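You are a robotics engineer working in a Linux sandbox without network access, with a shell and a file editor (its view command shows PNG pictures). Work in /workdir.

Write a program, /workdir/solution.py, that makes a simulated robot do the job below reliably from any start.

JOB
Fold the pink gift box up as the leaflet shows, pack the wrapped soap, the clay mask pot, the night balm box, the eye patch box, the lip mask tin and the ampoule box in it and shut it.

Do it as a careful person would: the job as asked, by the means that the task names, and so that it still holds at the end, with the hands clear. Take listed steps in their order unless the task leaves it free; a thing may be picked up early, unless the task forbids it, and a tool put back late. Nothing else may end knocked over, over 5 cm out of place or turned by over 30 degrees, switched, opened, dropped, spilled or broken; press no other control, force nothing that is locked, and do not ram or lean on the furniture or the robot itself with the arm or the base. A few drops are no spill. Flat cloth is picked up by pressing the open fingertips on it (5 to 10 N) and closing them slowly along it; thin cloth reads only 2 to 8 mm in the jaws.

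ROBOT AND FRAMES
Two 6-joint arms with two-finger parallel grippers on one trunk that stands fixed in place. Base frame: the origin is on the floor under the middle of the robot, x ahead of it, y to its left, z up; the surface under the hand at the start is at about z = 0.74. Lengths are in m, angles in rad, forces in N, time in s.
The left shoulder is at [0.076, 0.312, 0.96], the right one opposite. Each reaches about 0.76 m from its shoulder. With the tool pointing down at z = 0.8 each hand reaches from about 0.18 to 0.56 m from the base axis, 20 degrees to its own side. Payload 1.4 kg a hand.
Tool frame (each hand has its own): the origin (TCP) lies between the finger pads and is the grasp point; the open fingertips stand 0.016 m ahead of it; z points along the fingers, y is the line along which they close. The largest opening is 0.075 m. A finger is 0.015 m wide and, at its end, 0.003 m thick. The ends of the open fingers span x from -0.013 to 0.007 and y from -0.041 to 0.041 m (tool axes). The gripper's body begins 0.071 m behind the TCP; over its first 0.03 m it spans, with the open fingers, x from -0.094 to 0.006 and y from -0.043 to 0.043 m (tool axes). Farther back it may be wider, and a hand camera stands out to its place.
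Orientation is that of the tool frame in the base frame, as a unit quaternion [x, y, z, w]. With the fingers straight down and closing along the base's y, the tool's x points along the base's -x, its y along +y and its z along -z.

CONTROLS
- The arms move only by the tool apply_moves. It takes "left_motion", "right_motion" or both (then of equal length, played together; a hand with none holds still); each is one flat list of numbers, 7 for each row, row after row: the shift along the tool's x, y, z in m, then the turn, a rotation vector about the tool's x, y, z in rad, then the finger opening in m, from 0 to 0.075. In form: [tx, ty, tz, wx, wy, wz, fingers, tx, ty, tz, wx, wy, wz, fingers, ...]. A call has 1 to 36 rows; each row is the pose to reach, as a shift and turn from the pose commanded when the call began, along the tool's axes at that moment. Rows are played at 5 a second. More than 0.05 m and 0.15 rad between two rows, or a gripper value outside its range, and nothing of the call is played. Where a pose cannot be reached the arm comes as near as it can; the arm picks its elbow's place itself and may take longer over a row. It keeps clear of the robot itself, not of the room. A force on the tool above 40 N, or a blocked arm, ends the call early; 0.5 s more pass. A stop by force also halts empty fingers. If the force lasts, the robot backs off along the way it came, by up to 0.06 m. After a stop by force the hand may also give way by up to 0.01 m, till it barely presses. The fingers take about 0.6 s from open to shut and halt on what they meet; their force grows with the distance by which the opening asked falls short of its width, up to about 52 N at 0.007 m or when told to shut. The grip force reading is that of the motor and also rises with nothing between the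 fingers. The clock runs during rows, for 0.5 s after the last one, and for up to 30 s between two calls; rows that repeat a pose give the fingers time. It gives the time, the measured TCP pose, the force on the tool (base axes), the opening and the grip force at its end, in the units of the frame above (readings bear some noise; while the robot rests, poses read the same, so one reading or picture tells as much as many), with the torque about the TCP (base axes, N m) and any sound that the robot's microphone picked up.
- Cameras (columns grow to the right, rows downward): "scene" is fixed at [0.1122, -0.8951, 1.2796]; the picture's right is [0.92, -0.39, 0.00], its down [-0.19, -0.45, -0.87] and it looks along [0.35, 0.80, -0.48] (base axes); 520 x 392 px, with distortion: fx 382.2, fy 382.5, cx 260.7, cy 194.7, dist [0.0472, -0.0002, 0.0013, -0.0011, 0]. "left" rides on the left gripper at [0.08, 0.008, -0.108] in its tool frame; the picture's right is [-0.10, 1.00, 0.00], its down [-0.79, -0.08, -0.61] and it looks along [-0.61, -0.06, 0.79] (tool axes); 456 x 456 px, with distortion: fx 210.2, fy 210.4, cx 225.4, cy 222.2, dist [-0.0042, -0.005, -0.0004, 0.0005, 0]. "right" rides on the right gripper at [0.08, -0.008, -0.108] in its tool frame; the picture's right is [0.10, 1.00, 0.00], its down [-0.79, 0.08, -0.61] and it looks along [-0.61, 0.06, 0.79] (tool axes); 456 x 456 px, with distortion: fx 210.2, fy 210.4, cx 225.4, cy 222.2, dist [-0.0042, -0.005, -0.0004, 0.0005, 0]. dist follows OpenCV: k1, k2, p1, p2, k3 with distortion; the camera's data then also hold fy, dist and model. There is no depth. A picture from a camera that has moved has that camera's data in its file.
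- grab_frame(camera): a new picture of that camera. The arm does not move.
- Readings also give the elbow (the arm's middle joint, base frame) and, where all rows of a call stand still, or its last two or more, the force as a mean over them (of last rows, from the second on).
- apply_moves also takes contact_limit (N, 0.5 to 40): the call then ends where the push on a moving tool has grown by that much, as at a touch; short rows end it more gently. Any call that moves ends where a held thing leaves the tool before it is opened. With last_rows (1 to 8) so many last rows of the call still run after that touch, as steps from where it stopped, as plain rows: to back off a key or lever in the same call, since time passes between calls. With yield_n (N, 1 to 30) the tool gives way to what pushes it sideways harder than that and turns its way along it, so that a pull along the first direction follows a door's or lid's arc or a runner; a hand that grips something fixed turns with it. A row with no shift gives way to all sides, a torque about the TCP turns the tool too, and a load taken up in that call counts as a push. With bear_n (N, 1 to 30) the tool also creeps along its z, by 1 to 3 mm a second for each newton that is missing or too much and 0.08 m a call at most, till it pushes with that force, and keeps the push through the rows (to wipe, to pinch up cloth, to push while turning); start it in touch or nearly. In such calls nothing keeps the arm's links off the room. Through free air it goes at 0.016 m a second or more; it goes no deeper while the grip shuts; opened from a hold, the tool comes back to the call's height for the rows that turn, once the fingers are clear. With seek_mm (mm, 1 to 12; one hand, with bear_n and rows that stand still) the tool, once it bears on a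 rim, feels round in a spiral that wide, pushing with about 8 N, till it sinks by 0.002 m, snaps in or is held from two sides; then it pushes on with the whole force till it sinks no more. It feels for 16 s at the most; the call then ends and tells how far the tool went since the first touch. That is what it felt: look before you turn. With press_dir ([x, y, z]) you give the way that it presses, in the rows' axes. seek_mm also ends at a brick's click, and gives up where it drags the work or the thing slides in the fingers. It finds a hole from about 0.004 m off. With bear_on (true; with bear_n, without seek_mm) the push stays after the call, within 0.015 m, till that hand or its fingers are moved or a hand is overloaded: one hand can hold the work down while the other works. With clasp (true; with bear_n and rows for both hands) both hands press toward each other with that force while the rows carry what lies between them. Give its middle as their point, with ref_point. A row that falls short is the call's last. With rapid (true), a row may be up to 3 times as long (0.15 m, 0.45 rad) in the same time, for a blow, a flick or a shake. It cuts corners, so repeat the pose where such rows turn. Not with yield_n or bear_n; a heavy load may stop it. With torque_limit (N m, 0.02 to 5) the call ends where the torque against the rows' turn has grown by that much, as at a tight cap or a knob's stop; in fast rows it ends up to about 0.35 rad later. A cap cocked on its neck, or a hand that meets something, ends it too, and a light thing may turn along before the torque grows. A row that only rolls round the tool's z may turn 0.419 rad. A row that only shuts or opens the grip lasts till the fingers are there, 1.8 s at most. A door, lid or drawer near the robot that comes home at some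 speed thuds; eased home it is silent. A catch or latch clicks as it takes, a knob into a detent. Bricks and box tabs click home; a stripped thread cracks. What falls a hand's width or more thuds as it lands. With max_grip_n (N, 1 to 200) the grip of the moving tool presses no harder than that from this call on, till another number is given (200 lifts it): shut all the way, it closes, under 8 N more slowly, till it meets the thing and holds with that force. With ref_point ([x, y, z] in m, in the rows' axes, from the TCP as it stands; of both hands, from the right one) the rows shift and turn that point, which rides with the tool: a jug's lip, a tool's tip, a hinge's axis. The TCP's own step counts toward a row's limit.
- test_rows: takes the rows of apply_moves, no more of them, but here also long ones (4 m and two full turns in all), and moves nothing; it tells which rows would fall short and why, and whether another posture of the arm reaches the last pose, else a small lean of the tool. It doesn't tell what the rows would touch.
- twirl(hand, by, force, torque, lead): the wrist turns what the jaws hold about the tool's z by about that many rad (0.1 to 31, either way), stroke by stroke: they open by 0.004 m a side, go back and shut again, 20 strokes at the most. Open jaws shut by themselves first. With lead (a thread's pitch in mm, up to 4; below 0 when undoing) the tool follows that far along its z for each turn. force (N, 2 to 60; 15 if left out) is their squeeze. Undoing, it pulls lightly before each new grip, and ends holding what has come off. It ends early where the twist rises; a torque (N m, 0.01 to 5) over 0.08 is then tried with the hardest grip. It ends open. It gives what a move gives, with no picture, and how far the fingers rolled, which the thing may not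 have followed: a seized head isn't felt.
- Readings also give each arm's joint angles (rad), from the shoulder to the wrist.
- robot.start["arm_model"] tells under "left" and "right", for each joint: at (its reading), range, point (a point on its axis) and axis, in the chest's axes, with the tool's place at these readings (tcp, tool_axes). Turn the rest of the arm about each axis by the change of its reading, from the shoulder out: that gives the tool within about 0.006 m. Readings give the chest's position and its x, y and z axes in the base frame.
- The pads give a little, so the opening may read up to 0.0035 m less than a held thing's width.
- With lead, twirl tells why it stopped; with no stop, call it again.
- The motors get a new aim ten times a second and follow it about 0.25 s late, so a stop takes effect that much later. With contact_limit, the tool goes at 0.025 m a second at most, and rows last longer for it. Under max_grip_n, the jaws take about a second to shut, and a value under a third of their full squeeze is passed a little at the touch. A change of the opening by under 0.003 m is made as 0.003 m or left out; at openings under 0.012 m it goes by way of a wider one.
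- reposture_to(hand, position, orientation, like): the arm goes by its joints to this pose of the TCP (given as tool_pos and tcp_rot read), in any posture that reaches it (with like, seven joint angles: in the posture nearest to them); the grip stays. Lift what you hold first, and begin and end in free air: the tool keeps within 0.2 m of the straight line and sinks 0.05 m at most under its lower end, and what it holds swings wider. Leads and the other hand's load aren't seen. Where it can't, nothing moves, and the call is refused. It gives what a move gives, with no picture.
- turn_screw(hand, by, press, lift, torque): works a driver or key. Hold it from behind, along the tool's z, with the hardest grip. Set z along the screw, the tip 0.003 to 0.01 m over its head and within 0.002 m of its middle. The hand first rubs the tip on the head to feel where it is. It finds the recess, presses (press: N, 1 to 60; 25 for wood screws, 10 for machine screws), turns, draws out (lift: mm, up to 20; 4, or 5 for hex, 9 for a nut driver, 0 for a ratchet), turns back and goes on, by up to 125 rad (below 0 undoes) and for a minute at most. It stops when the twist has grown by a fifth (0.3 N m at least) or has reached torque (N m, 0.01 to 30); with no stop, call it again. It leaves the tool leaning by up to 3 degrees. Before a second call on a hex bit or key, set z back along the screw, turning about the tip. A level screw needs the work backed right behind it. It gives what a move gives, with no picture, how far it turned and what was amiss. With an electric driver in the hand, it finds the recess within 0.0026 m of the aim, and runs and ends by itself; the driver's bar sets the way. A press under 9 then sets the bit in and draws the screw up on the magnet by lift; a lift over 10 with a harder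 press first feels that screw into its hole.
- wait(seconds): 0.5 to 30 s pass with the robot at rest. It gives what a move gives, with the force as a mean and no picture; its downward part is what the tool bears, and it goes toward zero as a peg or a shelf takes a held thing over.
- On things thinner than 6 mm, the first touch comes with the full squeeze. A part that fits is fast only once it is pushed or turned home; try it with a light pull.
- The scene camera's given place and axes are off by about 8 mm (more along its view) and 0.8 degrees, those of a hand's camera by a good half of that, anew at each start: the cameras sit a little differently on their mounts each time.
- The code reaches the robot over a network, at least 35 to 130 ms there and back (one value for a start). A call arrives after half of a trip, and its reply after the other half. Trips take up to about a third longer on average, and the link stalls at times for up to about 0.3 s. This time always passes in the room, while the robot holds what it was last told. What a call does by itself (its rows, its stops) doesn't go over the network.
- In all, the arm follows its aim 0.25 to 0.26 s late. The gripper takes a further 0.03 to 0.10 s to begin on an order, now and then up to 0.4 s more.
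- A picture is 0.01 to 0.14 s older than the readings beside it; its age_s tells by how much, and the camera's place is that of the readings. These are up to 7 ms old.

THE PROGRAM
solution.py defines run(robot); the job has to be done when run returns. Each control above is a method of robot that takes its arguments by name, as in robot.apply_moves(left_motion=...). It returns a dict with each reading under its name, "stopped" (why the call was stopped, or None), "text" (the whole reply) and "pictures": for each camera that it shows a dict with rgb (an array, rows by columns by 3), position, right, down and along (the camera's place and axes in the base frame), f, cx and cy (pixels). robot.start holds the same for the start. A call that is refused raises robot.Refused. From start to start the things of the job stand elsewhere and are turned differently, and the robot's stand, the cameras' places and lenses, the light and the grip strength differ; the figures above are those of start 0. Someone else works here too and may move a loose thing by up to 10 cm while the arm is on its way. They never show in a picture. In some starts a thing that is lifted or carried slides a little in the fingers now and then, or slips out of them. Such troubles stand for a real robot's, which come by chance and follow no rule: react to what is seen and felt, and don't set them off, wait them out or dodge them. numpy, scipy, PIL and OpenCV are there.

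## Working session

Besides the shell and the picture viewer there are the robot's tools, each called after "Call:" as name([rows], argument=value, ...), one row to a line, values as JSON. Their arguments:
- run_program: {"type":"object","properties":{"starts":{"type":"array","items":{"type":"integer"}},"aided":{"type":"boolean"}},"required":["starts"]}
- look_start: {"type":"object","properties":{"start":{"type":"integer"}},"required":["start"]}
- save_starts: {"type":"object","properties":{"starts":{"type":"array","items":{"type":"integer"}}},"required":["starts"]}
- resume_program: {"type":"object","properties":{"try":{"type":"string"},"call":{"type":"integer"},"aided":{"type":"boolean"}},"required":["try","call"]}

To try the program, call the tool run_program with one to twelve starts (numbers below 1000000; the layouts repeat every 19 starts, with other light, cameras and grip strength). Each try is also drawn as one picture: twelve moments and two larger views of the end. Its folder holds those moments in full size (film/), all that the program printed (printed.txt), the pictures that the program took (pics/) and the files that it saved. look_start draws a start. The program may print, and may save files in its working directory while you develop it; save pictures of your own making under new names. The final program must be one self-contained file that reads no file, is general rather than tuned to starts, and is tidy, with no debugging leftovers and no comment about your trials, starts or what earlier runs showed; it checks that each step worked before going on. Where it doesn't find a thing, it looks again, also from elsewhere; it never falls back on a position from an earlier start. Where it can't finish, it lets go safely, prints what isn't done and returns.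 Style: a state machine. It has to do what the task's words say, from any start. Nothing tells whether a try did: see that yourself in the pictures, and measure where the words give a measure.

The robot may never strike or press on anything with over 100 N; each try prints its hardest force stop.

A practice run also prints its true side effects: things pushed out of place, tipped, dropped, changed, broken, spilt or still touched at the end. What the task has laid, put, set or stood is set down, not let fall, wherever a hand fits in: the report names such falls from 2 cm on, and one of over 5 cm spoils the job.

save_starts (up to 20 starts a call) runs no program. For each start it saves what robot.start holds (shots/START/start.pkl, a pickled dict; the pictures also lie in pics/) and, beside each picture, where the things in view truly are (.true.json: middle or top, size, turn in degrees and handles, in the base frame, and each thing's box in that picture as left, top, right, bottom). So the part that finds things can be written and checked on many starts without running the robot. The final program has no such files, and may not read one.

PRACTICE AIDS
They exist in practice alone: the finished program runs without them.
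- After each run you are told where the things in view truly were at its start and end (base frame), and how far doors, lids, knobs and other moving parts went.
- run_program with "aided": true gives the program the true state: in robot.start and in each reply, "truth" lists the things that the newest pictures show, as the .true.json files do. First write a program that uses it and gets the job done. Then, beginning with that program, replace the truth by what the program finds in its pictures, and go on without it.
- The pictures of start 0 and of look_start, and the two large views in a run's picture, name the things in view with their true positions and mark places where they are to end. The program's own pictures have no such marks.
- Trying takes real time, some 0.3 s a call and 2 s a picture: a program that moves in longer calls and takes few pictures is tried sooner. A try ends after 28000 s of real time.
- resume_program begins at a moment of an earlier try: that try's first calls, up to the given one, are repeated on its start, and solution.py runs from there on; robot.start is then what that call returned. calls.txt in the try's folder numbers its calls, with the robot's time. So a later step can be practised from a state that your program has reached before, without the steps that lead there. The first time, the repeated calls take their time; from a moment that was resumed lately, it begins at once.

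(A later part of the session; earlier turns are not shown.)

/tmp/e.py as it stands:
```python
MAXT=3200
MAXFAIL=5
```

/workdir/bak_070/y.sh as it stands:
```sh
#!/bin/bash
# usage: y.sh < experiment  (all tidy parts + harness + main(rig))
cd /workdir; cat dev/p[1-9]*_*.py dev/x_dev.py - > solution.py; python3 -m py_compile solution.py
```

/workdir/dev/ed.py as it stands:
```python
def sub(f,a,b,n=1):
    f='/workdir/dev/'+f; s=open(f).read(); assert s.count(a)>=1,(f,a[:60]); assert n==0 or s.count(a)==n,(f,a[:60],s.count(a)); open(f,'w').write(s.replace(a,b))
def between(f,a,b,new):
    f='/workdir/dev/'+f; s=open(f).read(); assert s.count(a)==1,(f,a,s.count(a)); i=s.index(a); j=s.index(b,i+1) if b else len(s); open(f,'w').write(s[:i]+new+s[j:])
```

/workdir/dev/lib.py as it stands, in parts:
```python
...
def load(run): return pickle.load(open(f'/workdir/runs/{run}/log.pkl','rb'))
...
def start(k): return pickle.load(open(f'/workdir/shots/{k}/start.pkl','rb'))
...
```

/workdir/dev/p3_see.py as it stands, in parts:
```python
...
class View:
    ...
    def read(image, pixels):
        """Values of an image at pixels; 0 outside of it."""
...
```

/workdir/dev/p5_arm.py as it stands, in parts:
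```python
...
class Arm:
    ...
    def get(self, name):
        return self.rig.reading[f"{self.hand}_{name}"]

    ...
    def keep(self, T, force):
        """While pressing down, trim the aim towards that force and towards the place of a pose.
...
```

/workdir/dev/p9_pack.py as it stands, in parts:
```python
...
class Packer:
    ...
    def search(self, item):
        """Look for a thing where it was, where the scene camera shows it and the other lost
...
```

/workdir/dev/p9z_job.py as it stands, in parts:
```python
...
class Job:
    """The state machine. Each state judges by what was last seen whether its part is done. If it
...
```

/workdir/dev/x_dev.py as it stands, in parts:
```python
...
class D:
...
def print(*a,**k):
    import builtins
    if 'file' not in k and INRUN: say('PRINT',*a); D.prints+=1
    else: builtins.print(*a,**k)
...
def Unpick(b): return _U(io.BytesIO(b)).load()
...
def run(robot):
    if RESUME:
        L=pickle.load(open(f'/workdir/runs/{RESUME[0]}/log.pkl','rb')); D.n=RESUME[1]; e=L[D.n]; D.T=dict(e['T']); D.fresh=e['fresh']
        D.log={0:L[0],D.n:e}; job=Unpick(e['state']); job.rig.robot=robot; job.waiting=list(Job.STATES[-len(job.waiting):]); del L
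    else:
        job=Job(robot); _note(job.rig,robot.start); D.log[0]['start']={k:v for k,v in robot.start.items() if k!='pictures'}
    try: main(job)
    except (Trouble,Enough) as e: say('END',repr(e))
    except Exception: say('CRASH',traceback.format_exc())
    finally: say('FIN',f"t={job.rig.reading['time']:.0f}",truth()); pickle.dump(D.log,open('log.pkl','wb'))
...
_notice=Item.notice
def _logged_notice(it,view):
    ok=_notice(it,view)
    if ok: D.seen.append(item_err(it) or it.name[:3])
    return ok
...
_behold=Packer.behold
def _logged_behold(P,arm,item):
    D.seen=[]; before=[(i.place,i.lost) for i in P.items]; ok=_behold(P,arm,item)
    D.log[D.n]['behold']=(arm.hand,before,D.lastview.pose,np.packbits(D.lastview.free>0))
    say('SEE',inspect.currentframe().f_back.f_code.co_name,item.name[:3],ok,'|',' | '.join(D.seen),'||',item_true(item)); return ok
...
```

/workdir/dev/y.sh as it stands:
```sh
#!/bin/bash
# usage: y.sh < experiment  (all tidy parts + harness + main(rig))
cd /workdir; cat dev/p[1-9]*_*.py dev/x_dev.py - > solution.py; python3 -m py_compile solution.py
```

Call:
run_program(starts=[0,1,2,3,4,5,6,7], aided=true)

```text
start 0: the program ran to its end; ended at 1640 s after 1039 calls; force stops 1, the hardest at 40 N; side effects: none; picture: runs/074_start0/film.png
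truly, at the start (base frame, m): pink gift box middle [0.423, -0.202, 0.741], turned -176.0 degrees; wrapped soap middle [0.517, 0.177, 0.755], turned -103.0 degrees; pink gift box inside top [0.423, -0.203, 0.742], turned -176.0 degrees; clay mask pot middle [0.505, 0.088, 0.755], turned -86.0 degrees; night balm box middle [0.585, 0.077, 0.755], turned -104.0 degrees; eye patch box middle [0.438, 0.188, 0.754], turned -94.0 degrees; lip mask tin middle [0.426, 0.099, 0.753], turned -107.0 degrees; ampoule box middle [0.597, 0.166, 0.753], turned -95.0 degrees; pink gift box right front ear middle [0.294, -0.11, 0.741], turned to -0.0 degrees (shut 90.0, open 0.0); pink gift box inner wall middle [0.411, -0.045, 0.741], turned to -0.0 degrees (shut 90.0, open 0.0); pink gift box wall top middle [0.414, -0.073, 0.741], turned to -0.0 degrees (shut 90.0, open 0.0); pink gift box front wall middle [0.416, -0.101, 0.741], turned to -0.0 degrees (shut 90.0, open 0.0); pink gift box right side middle [0.301, -0.211, 0.741], turned to 0.0 degrees (shut 90.0, open 0.0); pink gift box right back ear middle [0.309, -0.31, 0.741], turned to 0.0 degrees (shut 90.0, open 0.0); pink gift box left front ear middle [0.537, -0.092, 0.741], turned to -0.0 degrees (shut 90.0, open 0.0); pink gift box back wall middle [0.43, -0.302, 0.741], turned to -0.0 degrees (shut 90.0, open 0.0)
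truly, at the end (base frame, m): pink gift box middle [0.425, -0.105, 0.741], turned -177.0 degrees; wrapped soap middle [0.517, 0.177, 0.755], turned -103.0 degrees; pink gift box inside top [0.425, -0.106, 0.742], turned -177.0 degrees; clay mask pot middle [0.505, 0.088, 0.755], turned -86.0 degrees; night balm box middle [0.585, 0.077, 0.755], turned -104.0 degrees; eye patch box middle [0.438, 0.188, 0.754], turned -94.0 degrees; lip mask tin middle [0.426, 0.099, 0.753], turned -107.0 degrees; ampoule box middle [0.597, 0.166, 0.753], turned -95.0 degrees; pink gift box wall top middle [0.421, -0.032, 0.793], turned to 89.4 degrees (shut 90.0, open 0.0); pink gift box inner wall middle [0.422, -0.035, 0.767], turned to 89.8 degrees (shut 90.0, open 0.0); pink gift box front wall middle [0.421, -0.03, 0.767], turned to 89.5 degrees (shut 90.0, open 0.0); pink gift box right side middle [0.33, -0.11, 0.767], turned to 91.5 degrees (shut 90.0, open 0.0); pink gift box left side middle [0.52, -0.1, 0.767], turned to 91.4 degrees (shut 90.0, open 0.0); pink gift box right lid wing middle [0.341, -0.293, 0.809], turned to 89.1 degrees (shut 90.0, open 0.0); pink gift box right back ear middle [0.361, -0.179, 0.766], turned to 92.4 degrees (shut 90.0, open 0.0); pink gift box left back ear middle [0.496, -0.173, 0.766], turned to 92.6 degrees (shut 90.0, open 0.0)
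truly, parts that move: pink gift box right front ear turns from 90 (shut) to 0 (open) degrees: -0 at the start, -36.9 to 143 on the way, 89.6 at the end; pink gift box inner wall turns from 90 (shut) to 0 (open) degrees: -0 at the start, -0 to 156.4 on the way, 89.8 at the end; pink gift box wall top turns from 90 (shut) to 0 (open) degrees: -0 at the start, -1.8 to 91.1 on the way, 89.4 at the end; pink gift box front wall turns from 90 (shut) to 0 (open) degrees: -0 at the start, -3.1 to 91 on the way, 89.5 at the end; pink gift box right side turns from 90 (shut) to 0 (open) degrees: 0 at the start, 0 to 156 on the way, 91.5 at the end; pink gift box right back ear turns from 90 (shut) to 0 (open) degrees: 0 at the start, -37.3 to 172 on the way, 92.4 at the end; pink gift box left front ear turns from 90 (shut) to 0 (open) degrees: -0 at the start, -34.8 to 143.9 on the way, 89.6 at the end; pink gift box back wall turns from 90 (shut) to 0 (open) degrees: -0 at the start, -1.4 to 75 on the way, 23.2 at the end

start 1: the program ran to its end; ended at 1382 s after 898 calls; force stops 1, the hardest at 40 N; side effects: none; picture: runs/074_start1/film.png
truly, at the start (base frame, m): pink gift box middle [0.417, -0.141, 0.741], turned -180.0 degrees; wrapped soap middle [0.556, 0.212, 0.755], turned -93.0 degrees; pink gift box inside top [0.417, -0.143, 0.742], turned -180.0 degrees; clay mask pot middle [0.559, 0.123, 0.755], turned -76.0 degrees; night balm box middle [0.639, 0.125, 0.755], turned -94.0 degrees; eye patch box middle [0.476, 0.209, 0.754], turned -84.0 degrees; lip mask tin middle [0.479, 0.12, 0.753], turned -97.0 degrees; ampoule box middle [0.636, 0.215, 0.753], turned -85.0 degrees; pink gift box right front ear middle [0.294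, -0.041, 0.741], turned to -0.0 degrees (shut 90.0, open 0.0); pink gift box right side middle [0.295, -0.142, 0.741], turned to -0.0 degrees (shut 90.0, open 0.0); pink gift box front wall middle [0.416, -0.041, 0.741], turned to -0.0 degrees (shut 90.0, open 0.0); pink gift box wall top middle [0.416, -0.012, 0.741], turned to -0.0 degrees (shut 90.0, open 0.0); pink gift box inner wall middle [0.416, 0.016, 0.741], turned to -0.0 degrees (shut 90.0, open 0.0); pink gift box right back ear middle [0.296, -0.242, 0.741], turned to 0.0 degrees (shut 90.0, open 0.0); goods tray middle [0.558, 0.167, 0.747], turned -88.0 degrees; pink gift box back wall middle [0.418, -0.242, 0.741], turned to -0.0 degrees (shut 90.0, open 0.0)
truly, at the end (base frame, m): pink gift box middle [0.353, -0.112, 0.741], turned -161.0 degrees; pink gift box inside top [0.353, -0.114, 0.742], turned -161.0 degrees; night balm box middle [0.639, 0.125, 0.755], turned -94.0 degrees; ampoule box middle [0.636, 0.215, 0.753], turned -85.0 degrees; pink gift box right lid wing middle [0.324, -0.312, 0.814], turned to 93.5 degrees (shut 90.0, open 0.0); pink gift box right back ear middle [0.312, -0.202, 0.766], turned to 92.0 degrees (shut 90.0, open 0.0); pink gift box lid middle [0.412, -0.288, 0.794], turned to -0.8 degrees (shut 90.0, open 0.0); pink gift box back wall middle [0.384, -0.205, 0.753], turned to 26.1 degrees (shut 90.0, open 0.0); pink gift box right side middle [0.262, -0.143, 0.767], turned to 91.4 degrees (shut 90.0, open 0.0); pink gift box left back ear middle [0.439, -0.157, 0.766], turned to 94.0 degrees (shut 90.0, open 0.0); pink gift box lid flap middle [0.436, -0.358, 0.844], turned to 36.9 degrees (shut 90.0, open 0.0); pink gift box left lid wing middle [0.498,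 -0.253, 0.814], turned to 91.6 degrees (shut 90.0, open 0.0); pink gift box wall top middle [0.329, -0.044, 0.793], turned to 87.4 degrees (shut 90.0, open 0.0); pink gift box inner wall middle [0.33, -0.047, 0.768], turned to 91.8 degrees (shut 90.0, open 0.0); pink gift box front wall middle [0.329, -0.042, 0.767], turned to 89.5 degrees (shut 90.0, open 0.0); pink gift box left side middle [0.443, -0.082, 0.767], turned to 91.5 degrees (shut 90.0, open 0.0)
truly, parts that move: pink gift box right front ear turns from 90 (shut) to 0 (open) degrees: -0 at the start, -42.7 to 143.2 on the way, 89.6 at the end; pink gift box right side turns from 90 (shut) to 0 (open) degrees: -0 at the start, -0 to 157.6 on the way, 91.4 at the end; pink gift box front wall turns from 90 (shut) to 0 (open) degrees: -0 at the start, -0.7 to 95 on the way, 89.5 at the end; pink gift box wall top turns from 90 (shut) to 0 (open) degrees: -0 at the start, -2 to 88.8 on the way, 87.4 at the end; pink gift box inner wall turns from 90 (shut) to 0 (open) degrees: -0 at the start, -0.2 to 156.4 on the way, 91.8 at the end; pink gift box right back ear turns from 90 (shut) to 0 (open) degrees: 0 at the start, -43.2 to 172 on the way, 92 at the end; pink gift box back wall turns from 90 (shut) to 0 (open) degrees: -0 at the start, -1.6 to 82.7 on the way, 26.1 at the end; pink gift box left side turns from 90 (shut) to 0 (open) degrees: 0 at the start, 0 to 154.1 on the way, 91.5 at the end

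start 2: the program ran to its end; ended at 1080 s after 700 calls; force stops 0; side effects: none; picture: runs/074_start2/film.png
truly, at the start (base frame, m): pink gift box middle [0.385, -0.135, 0.741], turned 151.0 degrees; wrapped soap middle [0.51, 0.266, 0.755], turned -89.0 degrees; pink gift box inside top [0.384, -0.136, 0.742], turned 151.0 degrees; clay mask pot middle [0.519, 0.176, 0.755], turned -72.0 degrees; night balm box middle [0.598, 0.184, 0.755], turned -90.0 degrees; eye patch box middle [0.43, 0.258, 0.754], turned -80.0 degrees; lip mask tin middle [0.439, 0.168, 0.753], turned -93.0 degrees; ampoule box middle [0.59, 0.274, 0.753], turned -81.0 degrees; pink gift box right side middle [0.278, -0.076, 0.741], turned to 0.0 degrees (shut 90.0, open 0.0); pink gift box right front ear middle [0.327, 0.013, 0.741], turned to -0.0 degrees (shut 90.0, open 0.0); pink gift box right back ear middle [0.23, -0.164, 0.741], turned to 0.0 degrees (shut 90.0, open 0.0); pink gift box front wall middle [0.433, -0.047, 0.741], turned to -0.0 degrees (shut 90.0, open 0.0); pink gift box wall top middle [0.447, -0.022, 0.741], turned to -0.0 degrees (shut 90.0, open 0.0); pink gift box back wall middle [0.336, -0.223, 0.741], turned to -0.0 degrees (shut 90.0, open 0.0); pink gift box inner wall middle [0.46, 0.003, 0.741], turned to -0.0 degrees (shut 90.0, open 0.0); pink gift box right lid wing middle [0.189, -0.257, 0.741], turned to 0.0 degrees (shut 90.0, open 0.0)
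truly, at the end (base frame, m): pink gift box middle [0.427, -0.079, 0.741], turned 177.0 degrees; wrapped soap middle [0.51, 0.266, 0.755], turned -89.0 degrees; pink gift box inside top [0.427, -0.08, 0.742], turned 177.0 degrees; clay mask pot middle [0.519, 0.176, 0.755], turned -72.0 degrees; night balm box middle [0.598, 0.184, 0.755], turned -90.0 degrees; eye patch box middle [0.43, 0.258, 0.754], turned -80.0 degrees; lip mask tin middle [0.439, 0.168, 0.753], turned -93.0 degrees; ampoule box middle [0.59, 0.274, 0.753], turned -81.0 degrees; goods tray middle [0.514, 0.221, 0.747], turned -84.0 degrees; pink gift box lid flap middle [0.413, -0.335, 0.845], turned to 46.8 degrees (shut 90.0, open 0.0); pink gift box right lid wing middle [0.326, -0.254, 0.814], turned to 93.1 degrees (shut 90.0, open 0.0); pink gift box lid middle [0.417, -0.264, 0.794], turned to -0.7 degrees (shut 90.0, open 0.0); pink gift box wall top middle [0.431, -0.006, 0.793], turned to 94.8 degrees (shut 90.0, open 0.0); pink gift box front wall middle [0.431, -0.004, 0.767], turned to 89.5 degrees (shut 90.0, open 0.0); pink gift box inner wall middle [0.431, -0.009, 0.767], turned to 84.4 degrees (shut 90.0, open 0.0); pink gift box left lid wing middle [0.509, -0.264, 0.814], turned to 92.0 degrees (shut 90.0, open 0.0)
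truly, parts that move: pink gift box right side turns from 90 (shut) to 0 (open) degrees: 0 at the start, 0 to 159.2 on the way, 89.7 at the end; pink gift box right front ear turns from 90 (shut) to 0 (open) degrees: -0 at the start, -48.3 to 144.3 on the way, 89.6 at the end; pink gift box right back ear turns from 90 (shut) to 0 (open) degrees: 0 at the start, -48.7 to 172 on the way, 92.5 at the end; pink gift box front wall turns from 90 (shut) to 0 (open) degrees: -0 at the start, -1.4 to 90.8 on the way, 89.5 at the end; pink gift box wall top turns from 90 (shut) to 0 (open) degrees: -0 at the start, -0.2 to 96.3 on the way, 94.8 at the end; pink gift box back wall turns from 90 (shut) to 0 (open) degrees: -0 at the start, -1.3 to 81.7 on the way, 25.8 at the end; pink gift box inner wall turns from 90 (shut) to 0 (open) degrees: -0 at the start, -0 to 152.6 on the way, 84.4 at the end; pink gift box right lid wing turns from 90 (shut) to 0 (open) degrees: 0 at the start, 0 to 172 on the way, 93.1 at the end

start 3: the program ran to its end; ended at 1148 s after 737 calls; force stops 0; side effects: none; picture: runs/074_start3/film.png
truly, at the start (base frame, m): pink gift box middle [0.382, -0.294, 0.741], turned -160.0 degrees; wrapped soap middle [0.455, 0.121, 0.755], turned -90.0 degrees; pink gift box inside top [0.382, -0.295, 0.742], turned -160.0 degrees; clay mask pot middle [0.463, 0.031, 0.755], turned -73.0 degrees; night balm box middle [0.542, 0.038, 0.755], turned -91.0 degrees; eye patch box middle [0.375, 0.114, 0.754], turned -81.0 degrees; lip mask tin middle [0.383, 0.025, 0.753], turned -94.0 degrees; ampoule box middle [0.535, 0.128, 0.753], turned -82.0 degrees; pink gift box inner wall middle [0.329, -0.146, 0.741], turned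 to -0.0 degrees (shut 90.0, open 0.0); pink gift box wall top middle [0.339, -0.172, 0.741], turned to -0.0 degrees (shut 90.0, open 0.0); pink gift box front wall middle [0.348, -0.199, 0.741], turned to -0.0 degrees (shut 90.0, open 0.0); pink gift box right front ear middle [0.233, -0.239, 0.741], turned to -0.0 degrees (shut 90.0, open 0.0); pink gift box right side middle [0.267, -0.335, 0.741], turned to 0.0 degrees (shut 90.0, open 0.0); pink gift box left front ear middle [0.462, -0.157, 0.741], turned to -0.0 degrees (shut 90.0, open 0.0); pink gift box left side middle [0.497, -0.253, 0.741], turned to 0.0 degrees (shut 90.0, open 0.0); pink gift box back wall middle [0.416, -0.389, 0.741], turned to -0.0 degrees (shut 90.0, open 0.0)
truly, at the end (base frame, m): pink gift box middle [0.365, -0.134, 0.741], turned -166.0 degrees; wrapped soap middle [0.455, 0.121, 0.755], turned -90.0 degrees; pink gift box inside top [0.366, -0.135, 0.742], turned -166.0 degrees; clay mask pot middle [0.463, 0.031, 0.755], turned -73.0 degrees; night balm box middle [0.542, 0.038, 0.755], turned -91.0 degrees; eye patch box middle [0.375, 0.114, 0.754], turned -81.0 degrees; lip mask tin middle [0.383, 0.025, 0.753], turned -94.0 degrees; ampoule box middle [0.535, 0.128, 0.753], turned -82.0 degrees; pink gift box right lid wing middle [0.32, -0.33, 0.816], turned to 91.3 degrees (shut 90.0, open 0.0); goods tray middle [0.459, 0.076, 0.747], turned -85.0 degrees; pink gift box lid flap middle [0.428, -0.381, 0.848], turned to 45.8 degrees (shut 90.0, open 0.0); pink gift box lid middle [0.411, -0.313, 0.796], turned to -0.7 degrees (shut 90.0, open 0.0); pink gift box right back ear middle [0.316, -0.22, 0.767], turned to 91.3 degrees (shut 90.0, open 0.0); pink gift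 box back wall middle [0.389, -0.228, 0.753], turned to 26.8 degrees (shut 90.0, open 0.0); pink gift box wall top middle [0.348, -0.063, 0.793], turned to 87.9 degrees (shut 90.0, open 0.0); pink gift box right side middle [0.272, -0.157, 0.767], turned to 89.2 degrees (shut 90.0, open 0.0)
truly, parts that move: pink gift box inner wall turns from 90 (shut) to 0 (open) degrees: -0 at the start, -0.5 to 156.4 on the way, 91.3 at the end; pink gift box wall top turns from 90 (shut) to 0 (open) degrees: -0 at the start, -1.7 to 89.7 on the way, 87.9 at the end; pink gift box front wall turns from 90 (shut) to 0 (open) degrees: -0 at the start, -1.7 to 91.3 on the way, 89.5 at the end; pink gift box right front ear turns from 90 (shut) to 0 (open) degrees: -0 at the start, -41.8 to 143.3 on the way, 89.6 at the end; pink gift box right side turns from 90 (shut) to 0 (open) degrees: 0 at the start, 0 to 157.6 on the way, 89.2 at the end; pink gift box left front ear turns from 90 (shut) to 0 (open) degrees: -0 at the start, -25.1 to 145.2 on the way, 89.6 at the end; pink gift box left side turns from 90 (shut) to 0 (open) degrees: 0 at the start, 0 to 152 on the way, 91.5 at the end; pink gift box back wall turns from 90 (shut) to 0 (open) degrees: -0 at the start, -1.9 to 83.1 on the way, 26.8 at the end

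start 4: the program ran to its end; ended at 1146 s after 707 calls; force stops 1, the hardest at 48 N; side effects: none; picture: runs/074_start4/film.png
truly, at the start (base frame, m): pink gift box middle [0.374, -0.272, 0.741], turned 165.0 degrees; wrapped soap middle [0.525, 0.121, 0.755], turned -101.0 degrees; pink gift box inside top [0.374, -0.273, 0.742], turned 165.0 degrees; clay mask pot middle [0.515, 0.032, 0.755], turned -84.0 degrees; night balm box middle [0.595, 0.023, 0.755], turned -102.0 degrees; eye patch box middle [0.445, 0.13, 0.754], turned -92.0 degrees; lip mask tin middle [0.436, 0.04, 0.753], turned -105.0 degrees; ampoule box middle [0.604, 0.112, 0.753], turned -93.0 degrees; pink gift box right front ear middle [0.284, -0.142, 0.741], turned to -0.0 degrees (shut 90.0, open 0.0); pink gift box right side middle [0.257, -0.239, 0.741], turned to -0.0 degrees (shut 90.0, open 0.0); pink gift box front wall middle [0.401, -0.175, 0.741], turned to -0.0 degrees (shut 90.0, open 0.0); pink gift box wall top middle [0.409, -0.147, 0.741], turned to -0.0 degrees (shut 90.0, open 0.0); pink gift box inner wall middle [0.416, -0.12, 0.741], turned to -0.0 degrees (shut 90.0, open 0.0); pink gift box right back ear middle [0.231, -0.336, 0.741], turned to 0.0 degrees (shut 90.0, open 0.0); pink gift box back wall middle [0.348, -0.369, 0.741], turned to -0.0 degrees (shut 90.0, open 0.0); pink gift box left front ear middle [0.519, -0.206, 0.741], turned to -0.0 degrees (shut 90.0, open 0.0)
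truly, at the end (base frame, m): pink gift box middle [0.438, -0.181, 0.741], turned 152.0 degrees; wrapped soap middle [0.525, 0.121, 0.755], turned -101.0 degrees; pink gift box inside top [0.437, -0.182, 0.742], turned 152.0 degrees; clay mask pot middle [0.515, 0.032, 0.755], turned -84.0 degrees; night balm box middle [0.595, 0.023, 0.755], turned -102.0 degrees; eye patch box middle [0.445, 0.13, 0.754], turned -92.0 degrees; lip mask tin middle [0.436, 0.04, 0.753], turned -105.0 degrees; ampoule box middle [0.604, 0.112, 0.753], turned -93.0 degrees; pink gift box lid flap middle [0.311, -0.422, 0.819], turned to 34.7 degrees (shut 90.0, open 0.0); goods tray middle [0.52, 0.076, 0.747], turned -96.0 degrees; pink gift box right lid wing middle [0.27, -0.306, 0.8], turned to 95.1 degrees (shut 90.0, open 0.0); pink gift box lid middle [0.349, -0.35, 0.78], turned to -1.3 degrees (shut 90.0, open 0.0); pink gift box left lid wing middle [0.431, -0.391, 0.8], turned to 93.5 degrees (shut 90.0, open 0.0); pink gift box right back ear middle [0.344, -0.212, 0.767], turned to 91.3 degrees (shut 90.0, open 0.0); pink gift box back wall middle [0.392, -0.269, 0.75], turned to 19.2 degrees (shut 90.0, open 0.0); pink gift box wall top middle [0.472, -0.117, 0.793], turned to 88.2 degrees (shut 90.0, open 0.0)
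truly, parts that move: pink gift box right front ear turns from 90 (shut) to 0 (open) degrees: -0 at the start, -43 to 148.3 on the way, 89.6 at the end; pink gift box right side turns from 90 (shut) to 0 (open) degrees: -0 at the start, -0 to 157.8 on the way, 89.2 at the end; pink gift box front wall turns from 90 (shut) to 0 (open) degrees: -0 at the start, -1.6 to 90.7 on the way, 89.5 at the end; pink gift box wall top turns from 90 (shut) to 0 (open) degrees: -0 at the start, -1.7 to 90.1 on the way, 88.2 at the end; pink gift box inner wall turns from 90 (shut) to 0 (open) degrees: -0 at the start, -0 to 156.4 on the way, 91 at the end; pink gift box right back ear turns from 90 (shut) to 0 (open) degrees: 0 at the start, -43.4 to 172 on the way, 91.3 at the end; pink gift box back wall turns from 90 (shut) to 0 (open) degrees: -0 at the start, -0.7 to 68.9 on the way, 19.2 at the end; pink gift box left front ear turns from 90 (shut) to 0 (open) degrees: -0 at the start, -20 to 144.2 on the way, 89.6 at the end

start 5: the program ran to its end; ended at 1163 s after 736 calls; force stops 0; side effects: none; picture: runs/074_start5/film.png
truly, at the start (base frame, m): pink gift box middle [0.446, -0.199, 0.741], turned 176.0 degrees; wrapped soap middle [0.505, 0.244, 0.755], turned -86.0 degrees; pink gift box inside top [0.446, -0.2, 0.742], turned 176.0 degrees; clay mask pot middle [0.52, 0.155, 0.755], turned -69.0 degrees; night balm box middle [0.599, 0.169, 0.755], turned -87.0 degrees; eye patch box middle [0.426, 0.231, 0.754], turned -77.0 degrees; lip mask tin middle [0.441, 0.142, 0.753], turned -90.0 degrees; ampoule box middle [0.584, 0.257, 0.753], turned -78.0 degrees; pink gift box right front ear middle [0.332, -0.089, 0.741],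 turned to -0.0 degrees (shut 90.0, open 0.0); pink gift box right side middle [0.324, -0.19, 0.741], turned to 0.0 degrees (shut 90.0, open 0.0); goods tray middle [0.512, 0.2, 0.747], turned -81.0 degrees; pink gift box inner wall middle [0.458, -0.042, 0.741], turned to -0.0 degrees (shut 90.0, open 0.0); pink gift box wall top middle [0.456, -0.07, 0.741], turned to -0.0 degrees (shut 90.0, open 0.0); pink gift box front wall middle [0.453, -0.099, 0.741], turned to -0.0 degrees (shut 90.0, open 0.0); pink gift box right back ear middle [0.317, -0.29, 0.741], turned to 0.0 degrees (shut 90.0, open 0.0); pink gift box back wall middle [0.438, -0.299, 0.741], turned to -0.0 degrees (shut 90.0, open 0.0)
truly, at the end (base frame, m): pink gift box middle [0.408, -0.142, 0.741], turned -165.0 degrees; wrapped soap middle [0.505, 0.244, 0.755], turned -86.0 degrees; pink gift box inside top [0.408, -0.143, 0.742], turned -165.0 degrees; clay mask pot middle [0.52, 0.155, 0.755], turned -69.0 degrees; night balm box middle [0.599, 0.169, 0.755], turned -87.0 degrees; eye patch box middle [0.426, 0.231, 0.754], turned -77.0 degrees; lip mask tin middle [0.441, 0.142, 0.753], turned -90.0 degrees; ampoule box middle [0.584, 0.257, 0.753], turned -78.0 degrees; goods tray middle [0.512, 0.2, 0.747], turned -81.0 degrees; pink gift box right lid wing middle [0.366, -0.342, 0.811], turned to 90.0 degrees (shut 90.0, open 0.0); pink gift box lid flap middle [0.476, -0.392, 0.841], turned to 47.0 degrees (shut 90.0, open 0.0); pink gift box right back ear middle [0.36, -0.229, 0.767], turned to 92.7 degrees (shut 90.0, open 0.0); pink gift box lid middle [0.457, -0.322, 0.791], turned to -0.7 degrees (shut 90.0, open 0.0); pink gift box right side middle [0.315, -0.167, 0.767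], turned to 89.2 degrees (shut 90.0, open 0.0); pink gift box back wall middle [0.434, -0.237, 0.752], turned to 24.6 degrees (shut 90.0, open 0.0); pink gift box wall top middle [0.389, -0.072, 0.793], turned to 88.3 degrees (shut 90.0, open 0.0)
truly, parts that move: pink gift box right front ear turns from 90 (shut) to 0 (open) degrees: -0 at the start, -44.5 to 144.4 on the way, 89.6 at the end; pink gift box right side turns from 90 (shut) to 0 (open) degrees: 0 at the start, 0 to 158.2 on the way, 89.2 at the end; pink gift box inner wall turns from 90 (shut) to 0 (open) degrees: -0 at the start, -0.4 to 156.5 on the way, 90.9 at the end; pink gift box wall top turns from 90 (shut) to 0 (open) degrees: -0 at the start, -1.9 to 90.1 on the way, 88.3 at the end; pink gift box front wall turns from 90 (shut) to 0 (open) degrees: -0 at the start, -2 to 90.8 on the way, 89.5 at the end; pink gift box right back ear turns from 90 (shut) to 0 (open) degrees: 0 at the start, -44.9 to 172 on the way, 92.7 at the end; pink gift box back wall turns from 90 (shut) to 0 (open) degrees: -0 at the start, -1.6 to 77.3 on the way, 24.6 at the end; pink gift box left side turns from 90 (shut) to 0 (open) degrees: 0 at the start, 0 to 157.4 on the way, 91.5 at the end

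start 6: the program ran to its end; ended at 1554 s after 993 calls; force stops 0; side effects: none; picture: runs/074_start6/film.png
truly, at the start (base frame, m): pink gift box middle [0.356, -0.243, 0.741], turned -179.0 degrees; wrapped soap middle [0.463, 0.184, 0.755], turned -93.0 degrees; pink gift box inside top [0.356, -0.244, 0.742], turned -179.0 degrees; clay mask pot middle [0.465, 0.095, 0.755], turned -76.0 degrees; night balm box middle [0.545, 0.097, 0.755], turned -94.0 degrees; eye patch box middle [0.383, 0.182, 0.754], turned -84.0 degrees; lip mask tin middle [0.385, 0.092, 0.753], turned -97.0 degrees; ampoule box middle [0.543, 0.187, 0.753], turned -85.0 degrees; pink gift box right front ear middle [0.233, -0.143, 0.741], turned to -0.0 degrees (shut 90.0, open 0.0); pink gift box inner wall middle [0.355, -0.086, 0.741], turned to -0.0 degrees (shut 90.0, open 0.0); pink gift box wall top middle [0.355, -0.114, 0.741], turned to -0.0 degrees (shut 90.0, open 0.0); pink gift box front wall middle [0.355, -0.142, 0.741], turned to -0.0 degrees (shut 90.0, open 0.0); pink gift box right side middle [0.234, -0.244, 0.741], turned to 0.0 degrees (shut 90.0, open 0.0); pink gift box left front ear middle [0.477, -0.14, 0.741], turned to -0.0 degrees (shut 90.0, open 0.0); pink gift box right back ear middle [0.236, -0.344, 0.741], turned to 0.0 degrees (shut 90.0, open 0.0); pink gift box left side middle [0.478, -0.242, 0.741], turned to 0.0 degrees (shut 90.0, open 0.0)
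truly, at the end (base frame, m): pink gift box middle [0.375, -0.126, 0.741], turned -162.0 degrees; wrapped soap middle [0.463, 0.184, 0.755], turned -93.0 degrees; pink gift box inside top [0.375, -0.127, 0.742], turned -162.0 degrees; clay mask pot middle [0.465, 0.095, 0.755], turned -76.0 degrees; night balm box middle [0.545, 0.097, 0.755], turned -94.0 degrees; eye patch box middle [0.383, 0.182, 0.754], turned -84.0 degrees; lip mask tin middle [0.385, 0.092, 0.753], turned -97.0 degrees; ampoule box middle [0.543, 0.187, 0.753], turned -85.0 degrees; goods tray middle [0.464, 0.14, 0.747], turned -88.0 degrees; pink gift box right lid wing middle [0.344, -0.328, 0.811], turned to 90.9 degrees (shut 90.0, open 0.0); pink gift box lid flap middle [0.455, -0.372, 0.84], turned to 47.5 degrees (shut 90.0, open 0.0); pink gift box wall top middle [0.352, -0.057, 0.793], turned to 92.3 degrees (shut 90.0, open 0.0); pink gift box lid middle [0.433, -0.303, 0.791], turned to -0.7 degrees (shut 90.0, open 0.0); pink gift box front wall middle [0.351, -0.055, 0.767], turned to 89.5 degrees (shut 90.0, open 0.0); pink gift box left side middle [0.465, -0.096, 0.767], turned to 91.5 degrees (shut 90.0, open 0.0); pink gift box right back ear middle [0.332, -0.215, 0.767], turned to 90.7 degrees (shut 90.0, open 0.0)
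truly, parts that move: pink gift box right front ear turns from 90 (shut) to 0 (open) degrees: -0 at the start, -46.8 to 147 on the way, 89.6 at the end; pink gift box inner wall turns from 90 (shut) to 0 (open) degrees: -0 at the start, -0 to 156.5 on the way, 86.9 at the end; pink gift box wall top turns from 90 (shut) to 0 (open) degrees: -0 at the start, -2.2 to 94.1 on the way, 92.3 at the end; pink gift box front wall turns from 90 (shut) to 0 (open) degrees: -0 at the start, -1.8 to 91.3 on the way, 89.5 at the end; pink gift box right side turns from 90 (shut) to 0 (open) degrees: 0 at the start, 0 to 158.8 on the way, 89.5 at the end; pink gift box left front ear turns from 90 (shut) to 0 (open) degrees: -0 at the start, -21.4 to 146.2 on the way, 89.6 at the end; pink gift box right back ear turns from 90 (shut) to 0 (open) degrees: 0 at the start, -47.2 to 172 on the way, 90.7 at the end; pink gift box left side turns from 90 (shut) to 0 (open) degrees: 0 at the start, 0 to 150.5 on the way, 91.5 at the end

start 7: the program ran to its end; ended at 1197 s after 774 calls; force stops 0; side effects: none; picture: runs/074_start7/film.png
truly, at the start (base frame, m): pink gift box middle [0.457, -0.307, 0.741], turned -175.0 degrees; wrapped soap middle [0.512, 0.141, 0.755], turned -94.0 degrees; pink gift box inside top [0.457, -0.308, 0.742], turned -175.0 degrees; clay mask pot middle [0.515, 0.051, 0.755], turned -77.0 degrees; night balm box middle [0.595, 0.053, 0.755], turned -95.0 degrees; eye patch box middle [0.432, 0.139, 0.754], turned -85.0 degrees; lip mask tin middle [0.435, 0.049, 0.753], turned -98.0 degrees; ampoule box middle [0.592, 0.143, 0.753], turned -86.0 degrees; pink gift box right front ear middle [0.328, -0.216, 0.741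], turned to -0.0 degrees (shut 90.0, open 0.0); pink gift box inner wall middle [0.444, -0.15, 0.741], turned to -0.0 degrees (shut 90.0, open 0.0); pink gift box wall top middle [0.447, -0.178, 0.741], turned to -0.0 degrees (shut 90.0, open 0.0); pink gift box front wall middle [0.449, -0.206, 0.741], turned to -0.0 degrees (shut 90.0, open 0.0); pink gift box right side middle [0.336, -0.317, 0.741], turned to 0.0 degrees (shut 90.0, open 0.0); pink gift box right back ear middle [0.344, -0.416, 0.741], turned to 0.0 degrees (shut 90.0, open 0.0); pink gift box left front ear middle [0.57, -0.196, 0.741], turned to -0.0 degrees (shut 90.0, open 0.0); pink gift box back wall middle [0.466, -0.407, 0.741], turned to -0.0 degrees (shut 90.0, open 0.0)
truly, at the end (base frame, m): pink gift box middle [0.396, -0.122, 0.741], turned -160.0 degrees; wrapped soap middle [0.512, 0.141, 0.755], turned -94.0 degrees; pink gift box inside top [0.396, -0.123, 0.742], turned -160.0 degrees; clay mask pot middle [0.515, 0.051, 0.755], turned -77.0 degrees; night balm box middle [0.595, 0.053, 0.755], turned -95.0 degrees; eye patch box middle [0.432, 0.139, 0.754], turned -85.0 degrees; lip mask tin middle [0.435, 0.049, 0.753], turned -98.0 degrees; ampoule box middle [0.592, 0.143, 0.753], turned -86.0 degrees; pink gift box right lid wing middle [0.371, -0.324, 0.81], turned to 92.6 degrees (shut 90.0, open 0.0); goods tray middle [0.513, 0.096, 0.747], turned -89.0 degrees; pink gift box lid flap middle [0.483, -0.367, 0.839], turned to 46.8 degrees (shut 90.0, open 0.0); pink gift box wall top middle [0.371, -0.053, 0.793], turned to 88.7 degrees (shut 90.0, open 0.0); pink gift box right back ear middle [0.355, -0.212, 0.767], turned to 92.5 degrees (shut 90.0, open 0.0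); pink gift box lid middle [0.459, -0.298, 0.79], turned to -0.8 degrees (shut 90.0, open 0.0); pink gift box front wall middle [0.371, -0.051, 0.767], turned to 89.5 degrees (shut 90.0, open 0.0); pink gift box inner wall middle [0.372, -0.056, 0.768], turned to 90.5 degrees (shut 90.0, open 0.0)
truly, parts that move: pink gift box right front ear turns from 90 (shut) to 0 (open) degrees: -0 at the start, -36.2 to 141.9 on the way, 89.6 at the end; pink gift box inner wall turns from 90 (shut) to 0 (open) degrees: -0 at the start, -0 to 156.5 on the way, 90.5 at the end; pink gift box wall top turns from 90 (shut) to 0 (open) degrees: -0 at the start, -2.1 to 90.4 on the way, 88.7 at the end; pink gift box front wall turns from 90 (shut) to 0 (open) degrees: -0 at the start, -2 to 90.8 on the way, 89.5 at the end; pink gift box right side turns from 90 (shut) to 0 (open) degrees: 0 at the start, 0 to 156.1 on the way, 89.2 at the end; pink gift box right back ear turns from 90 (shut) to 0 (open) degrees: 0 at the start, -36.6 to 172 on the way, 92.5 at the end; pink gift box left front ear turns from 90 (shut) to 0 (open) degrees: -0 at the start, -37.3 to 144.1 on the way, 89.6 at the end; pink gift box back wall turns from 90 (shut) to 0 (open) degrees: -0 at the start, -1.5 to 76.6 on the way, 24 at the end
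```

```bash
cd /workdir; dev/seq.sh 074; grep -h -A12 CRASH runs/074_start0/log.txt | tail -14
```

```text
074_start0 |#0 t=0 |#10 t=10 Cla:near=20 Sco:near=88 > Cla:far <#79 the right hand was stopped: stopped in row>=16 Sco:far=89 |#120 t=169 > For:nfe=79 > For:ffe=80 For:nbe=80 Squ:nbe=94 > For:fbe=79 Squ:fbe=94 |#317 t=533 Cla:inne=21 Sco:inne=91 Lif:fron=27,68 > Tuc:fron ~click=90,90,90 |#462 t=743 Cla:nw=0*3 > Cla:nw=0 > Cla:nw=1 > Cla:nw=0 > Cla:nw=0 > Cla:nw=1 > Cla:nw=0 > Cla:nw=0 > Cla:nw=1 > Cla:nw=3 > Cla:nw=3 > Cla:nw=26 Pin:nw=65 Cla:nw=68 Cla:nw=83 Cla:nw=89 > Cla:fw=27 > Pin:fw=69 Cla:fw=95 Cla:flap=30 Pin:flap=47 |#996 t=1555 > Hoi:back=23,0 |#1036 t=1628 #1039 CRASH Traceback
074_start1 |#0 t=0 |#10 t=9 >*3 Cla:near=0 Cla:near=17 Sco:near=90 > Cla:far=16 > Sco:far=89 |#193 t=270 > For:nfe=78 > For:ffe=80 For:nbe=79 Squ:nbe=93 > For:fbe=79 Squ:fbe=95 |#374 t=600 Cla:inne=15 Sco:inne=90 > Lif:fron=28,66 > Tuc:fron <#517 the left hand was stopped: stopped in row >=53,21,85 > Tuc:fron ~click=90,88,92 |#626 t=979 Cla:nw=21 > Pin:nw=64 Cla:nw=80 Cla:nw=94 Cla:fw=10 Cla:fw=32 Pin:fw <#754 the right hand was stopped: stopped in row>=32 Pin:fw=70 Cla:fw=85 Cla:fw=95 Cla:flap=31 Pin:flap=47 |#858 t=1300 > Hoi:back=26,-1 |#895 t=1374 #898 CRASH Traceback
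074_start2 |#0 t=0 |#10 t=10 >*2 Cla:near=22 Sco:near=90 > Cla:far=12 Sco:far=90 |#145 t=209 For:nfe=79 > For:ffe=80 > For:nbe=80 Squ:nbe=94 For:fbe=80 Squ:fbe=94 |#314 t=517 Cla:inne=14 Sco:inne=87 Lif:fron=27,60 > Tuc:fron <#412 the left hand was stopped: stopped in row >=50,9,79 Tuc:fron ~click=90,95,84 |#499 t=782 > Cla:nw=6 Cla:nw=28 Pin:nw=70 Cla:nw=94 Cla:fw=29 Pin:fw=70 Cla:fw=94 Cla:flap=29 Pin:flap=48 |#670 t=1021 Hoi:back=26,0 |#697 t=1069 #700 CRASH Traceback
074_start3 |#0 t=0 |#10 t=10 Cla:near=6 Cla:near=20 Sco:near=89 Cla:far=12 Sco:far=87 |#126 t=175 > For:nfe=78 > For:ffe=79 For:nbe=78 Squ:nbe=93 For:fbe=81 Squ:fbe=94 |#298 t=504 Cla:inne=0*2 Cla:inne=12 > Sco:inne=89 > Lif:fron=27,68 > Tuc:fron ~click=90,88,91 |#517 t=829 Cla:nw=6 Cla:nw=27 > Pin:nw=70 Cla:nw=93 > Cla:fw=20 Pin:fw=70 Cla:fw=94 Cla:flap=32 Pin:flap=46 |#693 t=1066 > Hoi:back=27,0 |#734 t=1135 #737 CRASH Traceback
074_start4 |#0 t=0 |#10 t=10 > Cla:near=24 Sco:near=89 Cla:far=22 Sco:far=86 |#118 t=172 > For:nfe=81 For:ffe=79 For:nbe=78 Squ:nbe=93 For:fbe=79 Squ:fbe=95 |#282 t=491 Cla:inne=21 > Sco:inne=89 > Lif:fron=27,69 > Tuc:fron ~click=90,88,91 |#465 t=791 Cla:nw=22 Pin:nw=64 Cla:nw=83 Cla:nw=96 Cla:fw=30 > Pin:fw=70 Cla:fw <#588 the right hand was stopped: stopped in row>=70 Cla:fw=81 Cla:fw=96 Cla:flap=13 Cla:flap=36 |#678 t=1089 Hoi:back=19,-1 |#704 t=1136 #707 CRASH Traceback
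074_start5 |#0 t=0 |#10 t=9 Cla:near=20 Sco:near=90 > Cla:far=22 Sco:far=90 |#114 t=165 > For:nfe=79 > For:ffe=80 For:nbe=80 Squ:nbe=94 > For:fbe=80 Squ:fbe=93 |#295 t=510 Cla:inne=0 Cla:inne=19 Sco:inne=90 > Lif:fron=29,66 > Tuc:fron ~click=90,88,91 |#482 t=778 Cla:nw=0 Cla:nw=5 > Cla:nw=29 Pin:nw=64 Cla:nw=80 Cla:nw=94 Cla:fw=26 > Pin:fw=71 Cla:fw=95 Cla:flap=29 Pin:flap=47 |#698 t=1079 > Hoi:back=25,-1 |#733 t=1150 #736 CRASH Traceback
074_start6 |#0 t=0 |#10 t=9 > Cla:near=0 Cla:near=23 Sco:near=90 > Cla:far=14 > Sco:far=87 |#158 t=223 > For:nfe=80! > For:ffe=80! > For:nbe=78 Squ:nbe=92 > For:fbe=80 Squ:fbe=93 |#347 t=585 Cla:inne=20 Sco:inne=90 > Lif:fron=30,64 > Tuc:fron <#466 the left hand was stopped: stopped in row >=50,22,82! >*2 Tuc:fron <#527 the left hand was stopped: stopped in row >=50,22,82 > Tuc:fron ~click=90,92,87 |#610 t=979 Cla:nw=3 Cla:nw=28 > Pin:nw=70 Cla:nw=94 > Cla:fw=10 Pin:fw=8 Cla:fw=13 Pin:fw=12 > Pin:fw=12 > Pin:fw=10 > Pin:fw=9 > Cla:fw=30 > Pin:fw=70 Cla:fw=91 Cla:flap=29 Pin:flap=48 |#953 t=1476 > Hoi:back=24,-1 |#990 t=1541 #993 CRASH Traceback
074_start7 |#0 t=0 |#10 t=13 > Cla:near=21 Sco:near=88 > Cla:far=19 > Sco:far=89 |#137 t=198 > For:nfe=78 > For:ffe=79 For:nbe=78! For:nbe=81 Squ:nbe=94 > For:fbe=80 Squ:fbe=93 |#347 t=578 Cla:inne=22 Sco:inne=90 > Lif:fron=29,64 > Tuc:fron ~click=90,89,90! |#509 t=822 Cla:nw=0 > Cla:nw=0 Cla:nw=27 > Pin:nw=70 Cla:nw=94 > Cla:fw=26 Pin:fw=70 Cla:fw=94 Cla:flap=28 Pin:flap=47 Cla:fw=100 |#733 t=1121 > Hoi:back=24,-1 |#771 t=1184 #774 CRASH Traceback
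#1039 CRASH Traceback (most recent call last):
  File "solution.py", line 2774, in run
    try: main(job)
         ~~~~^^^^^
  File "solution.py", line 2767, in main
    def main(job): job.run()
                   ~~~~~~~^^
  File "solution.py", line 2603, in run
    self.take_turn()
    ~~~~~~~~~~~~~~^^
  File "solution.py", line 2749, in _take_turn
    snap(job); D.tag=job.waiting[0][1]; say('TURN',D.tag,job.turns,f"t={job.rig.reading['time']:.0f}"); before=D.prints; _turn(job)
                                                                                                                         ~~~~~^^^^^
```

```bash
cd /workdir; grep -h -A40 CRASH runs/074_start0/log.txt | tail -16; ls -la runs/074_start*/log.pkl | head -3; df -h . | tail -1
```

```text
                                                                                                                         ~~~~~^^^^^
  File "solution.py", line 2612, in take_turn
    if getattr(self, state)():
       ~~~~~~~~~~~~~~~~~~~~^^
  File "solution.py", line 2680, in pack
    return self.packer.step()
           ~~~~~~~~~~~~~~~~^^
  File "solution.py", line 2560, in step
    return self.search(item)
           ~~~~~~~~~~~^^^^^^
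  File "solution.py", line 2441, in search
    if self.behold(arm, item, point):
       ~~~~~~~~~~~^^^^^^^^^^^^^^^^^^
TypeError: _logged_behold() takes 3 positional arguments but 4 were given

#1039 FIN t=1640 [425 -105 0 y3 t0] near=92 far=91 front=90 top=89 inner=90 nw=89 nfe=90 nbe=92
-rw-r--r-- 1 agent agent 173880498 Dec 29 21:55 runs/074_start0/log.pkl
-rw-r--r-- 1 agent agent 133961987 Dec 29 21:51 runs/074_start1/log.pkl
-rw-r--r-- 1 agent agent 111620102 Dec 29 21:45 runs/074_start2/log.pkl
/dev/vda        252G  7.7G   74G  10% /
```

```bash
cd /workdir; cat > /tmp/ed1.py <<'EOF'
exec(open('/workdir/dev/ed.py').read())
f='x_dev.py'
sub(f,"""def _logged_notice(it,view):
    ok=_notice(it,view)""","""def _logged_notice(it,view,sought):
    ok=_notice(it,view,sought)""")
sub(f,"def _logged_behold(P,arm,item):","def _logged_behold(P,arm,item,sought=None):")
sub(f,"ok=_behold(P,arm,item)","ok=_behold(P,arm,item,sought)")
between(f,"    if RESUME:\n","    else:\n        job=Job(robot)","""    if robot.start['time']>1:
        L=pickle.load(open('/workdir/states/%.2f.pkl'%robot.start['time'],'rb')); D.n=max(L); e=L[D.n]; D.T=dict(e['T']); D.fresh=e['fresh']
        D.log=L; job=Unpick(e['state']); job.rig.robot=robot; job.waiting=list(Job.STATES[-len(job.waiting):])
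""")
EOF
python3 /tmp/ed1.py; mkdir -p states; cat > dev/keep.py <<'EOF'
#!/usr/bin/env python3
# keep.py RUN:CALL ...  (CALL a number or a state's name): saves the job's state for resume_program
import sys,pickle,re
for a in sys.argv[1:]:
    r,c=a.split(':'); L=pickle.load(open(f'/workdir/runs/{r}/log.pkl','rb'))
    if not c.isdigit(): c=re.search(r'#(\d+) TURN '+c,open(f'/workdir/runs/{r}/log.txt').read())[1]
    c=int(c); e=L[c]; assert 'state' in e
    pickle.dump({0:L[0],c:e},open('/workdir/states/%.2f.pkl'%e['last']['time'],'wb')); print(r,c,e['last']['time'])
EOF
chmod +x dev/keep.py; dev/keep.py $(for k in 0 1 2 3 4 5 6 7; do echo 074_start$k:pack; done); dev/y.sh < /tmp/e.py; sed -n 1034,1040p runs/074_start0/calls.txt
```

```text
074_start0 1036 1628.0
074_start1 895 1373.6
074_start2 697 1068.7
074_start3 734 1134.9
074_start4 704 1136.2
074_start5 733 1150.1
074_start6 990 1540.8
074_start7 771 1183.6
1034 1628.0 s apply_moves
1035 1628.1 s grab_frame
1036 1628.3 s grab_frame
1037 1634.2 s apply_moves
1038 1634.3 s grab_frame
1039 1639.9 s apply_moves
```

```bash
cd /workdir; python3 - <<'EOF'
import pickle
L=pickle.load(open('states/1628.00.pkl','rb')); e=L[1036]
print(e['last']['text'][:600]); print(e['last'].keys()); print({k:list(v.keys()) for k,v in e['pics'].items()})
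EOF
ls runs/074_start0 | head; ls -d runs/06* | tail -20
```

```text
taken
dict_keys(['stopped', 'text', 'time', 'left_tool_pos', 'left_tcp_rot', 'left_force', 'left_ft_torque', 'left_gripper_width', 'left_grip_force', 'left_joint angles', 'left_elbow', 'right_tool_pos', 'right_tcp_rot', 'right_force', 'right_ft_torque', 'right_gripper_width', 'right_grip_force', 'right_joint angles', 'right_elbow', 'chest position', 'chest axes', 'taken', "right joints allow a turn about the tool's z of", "left joints allow a turn about the tool's z of", 'left_mean force', 'right_mean force', 'stops so far', 'stopped in row 6 (right hand)', 'every row is in reach', 'heard'])
{'scene': ['position', 'right', 'down', 'along', 'f', 'cx', 'cy', 'fy', 'dist', 'model', 'age_s', 'rgb']}
calls.txt
film
film.png
log.pkl
log.txt
pics
printed.txt
solution.py
runs/060_start5
runs/061_start5
runs/062_start5
runs/063_start5
runs/064_start5
runs/065_start5
runs/066_start5
runs/067_start5
runs/068_start5
runs/069_start5
```

```bash
cd /workdir; rm states/*; cat > /tmp/ed1.py <<'EOF'
exec(open('/workdir/dev/ed.py').read())
f='x_dev.py'
sub(f,"if robot.start['time']>1:","if robot.start.get('time',9)>1:")
sub(f,"'/workdir/states/%.2f.pkl'%robot.start['time']","'/workdir/states/%s.pkl'%os.getcwd().split('_')[-1]")
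sub('keep.py',"'/workdir/states/%.2f.pkl'%e['last']['time']","'/workdir/states/%s.pkl'%r.split('_')[-1]")
EOF
python3 /tmp/ed1.py; dev/keep.py $(for k in 0 1 2 3 4 5 6 7; do echo 074_start$k:pack; done) >/dev/null; dev/y.sh < /tmp/e.py
```

```text
(no output)
```

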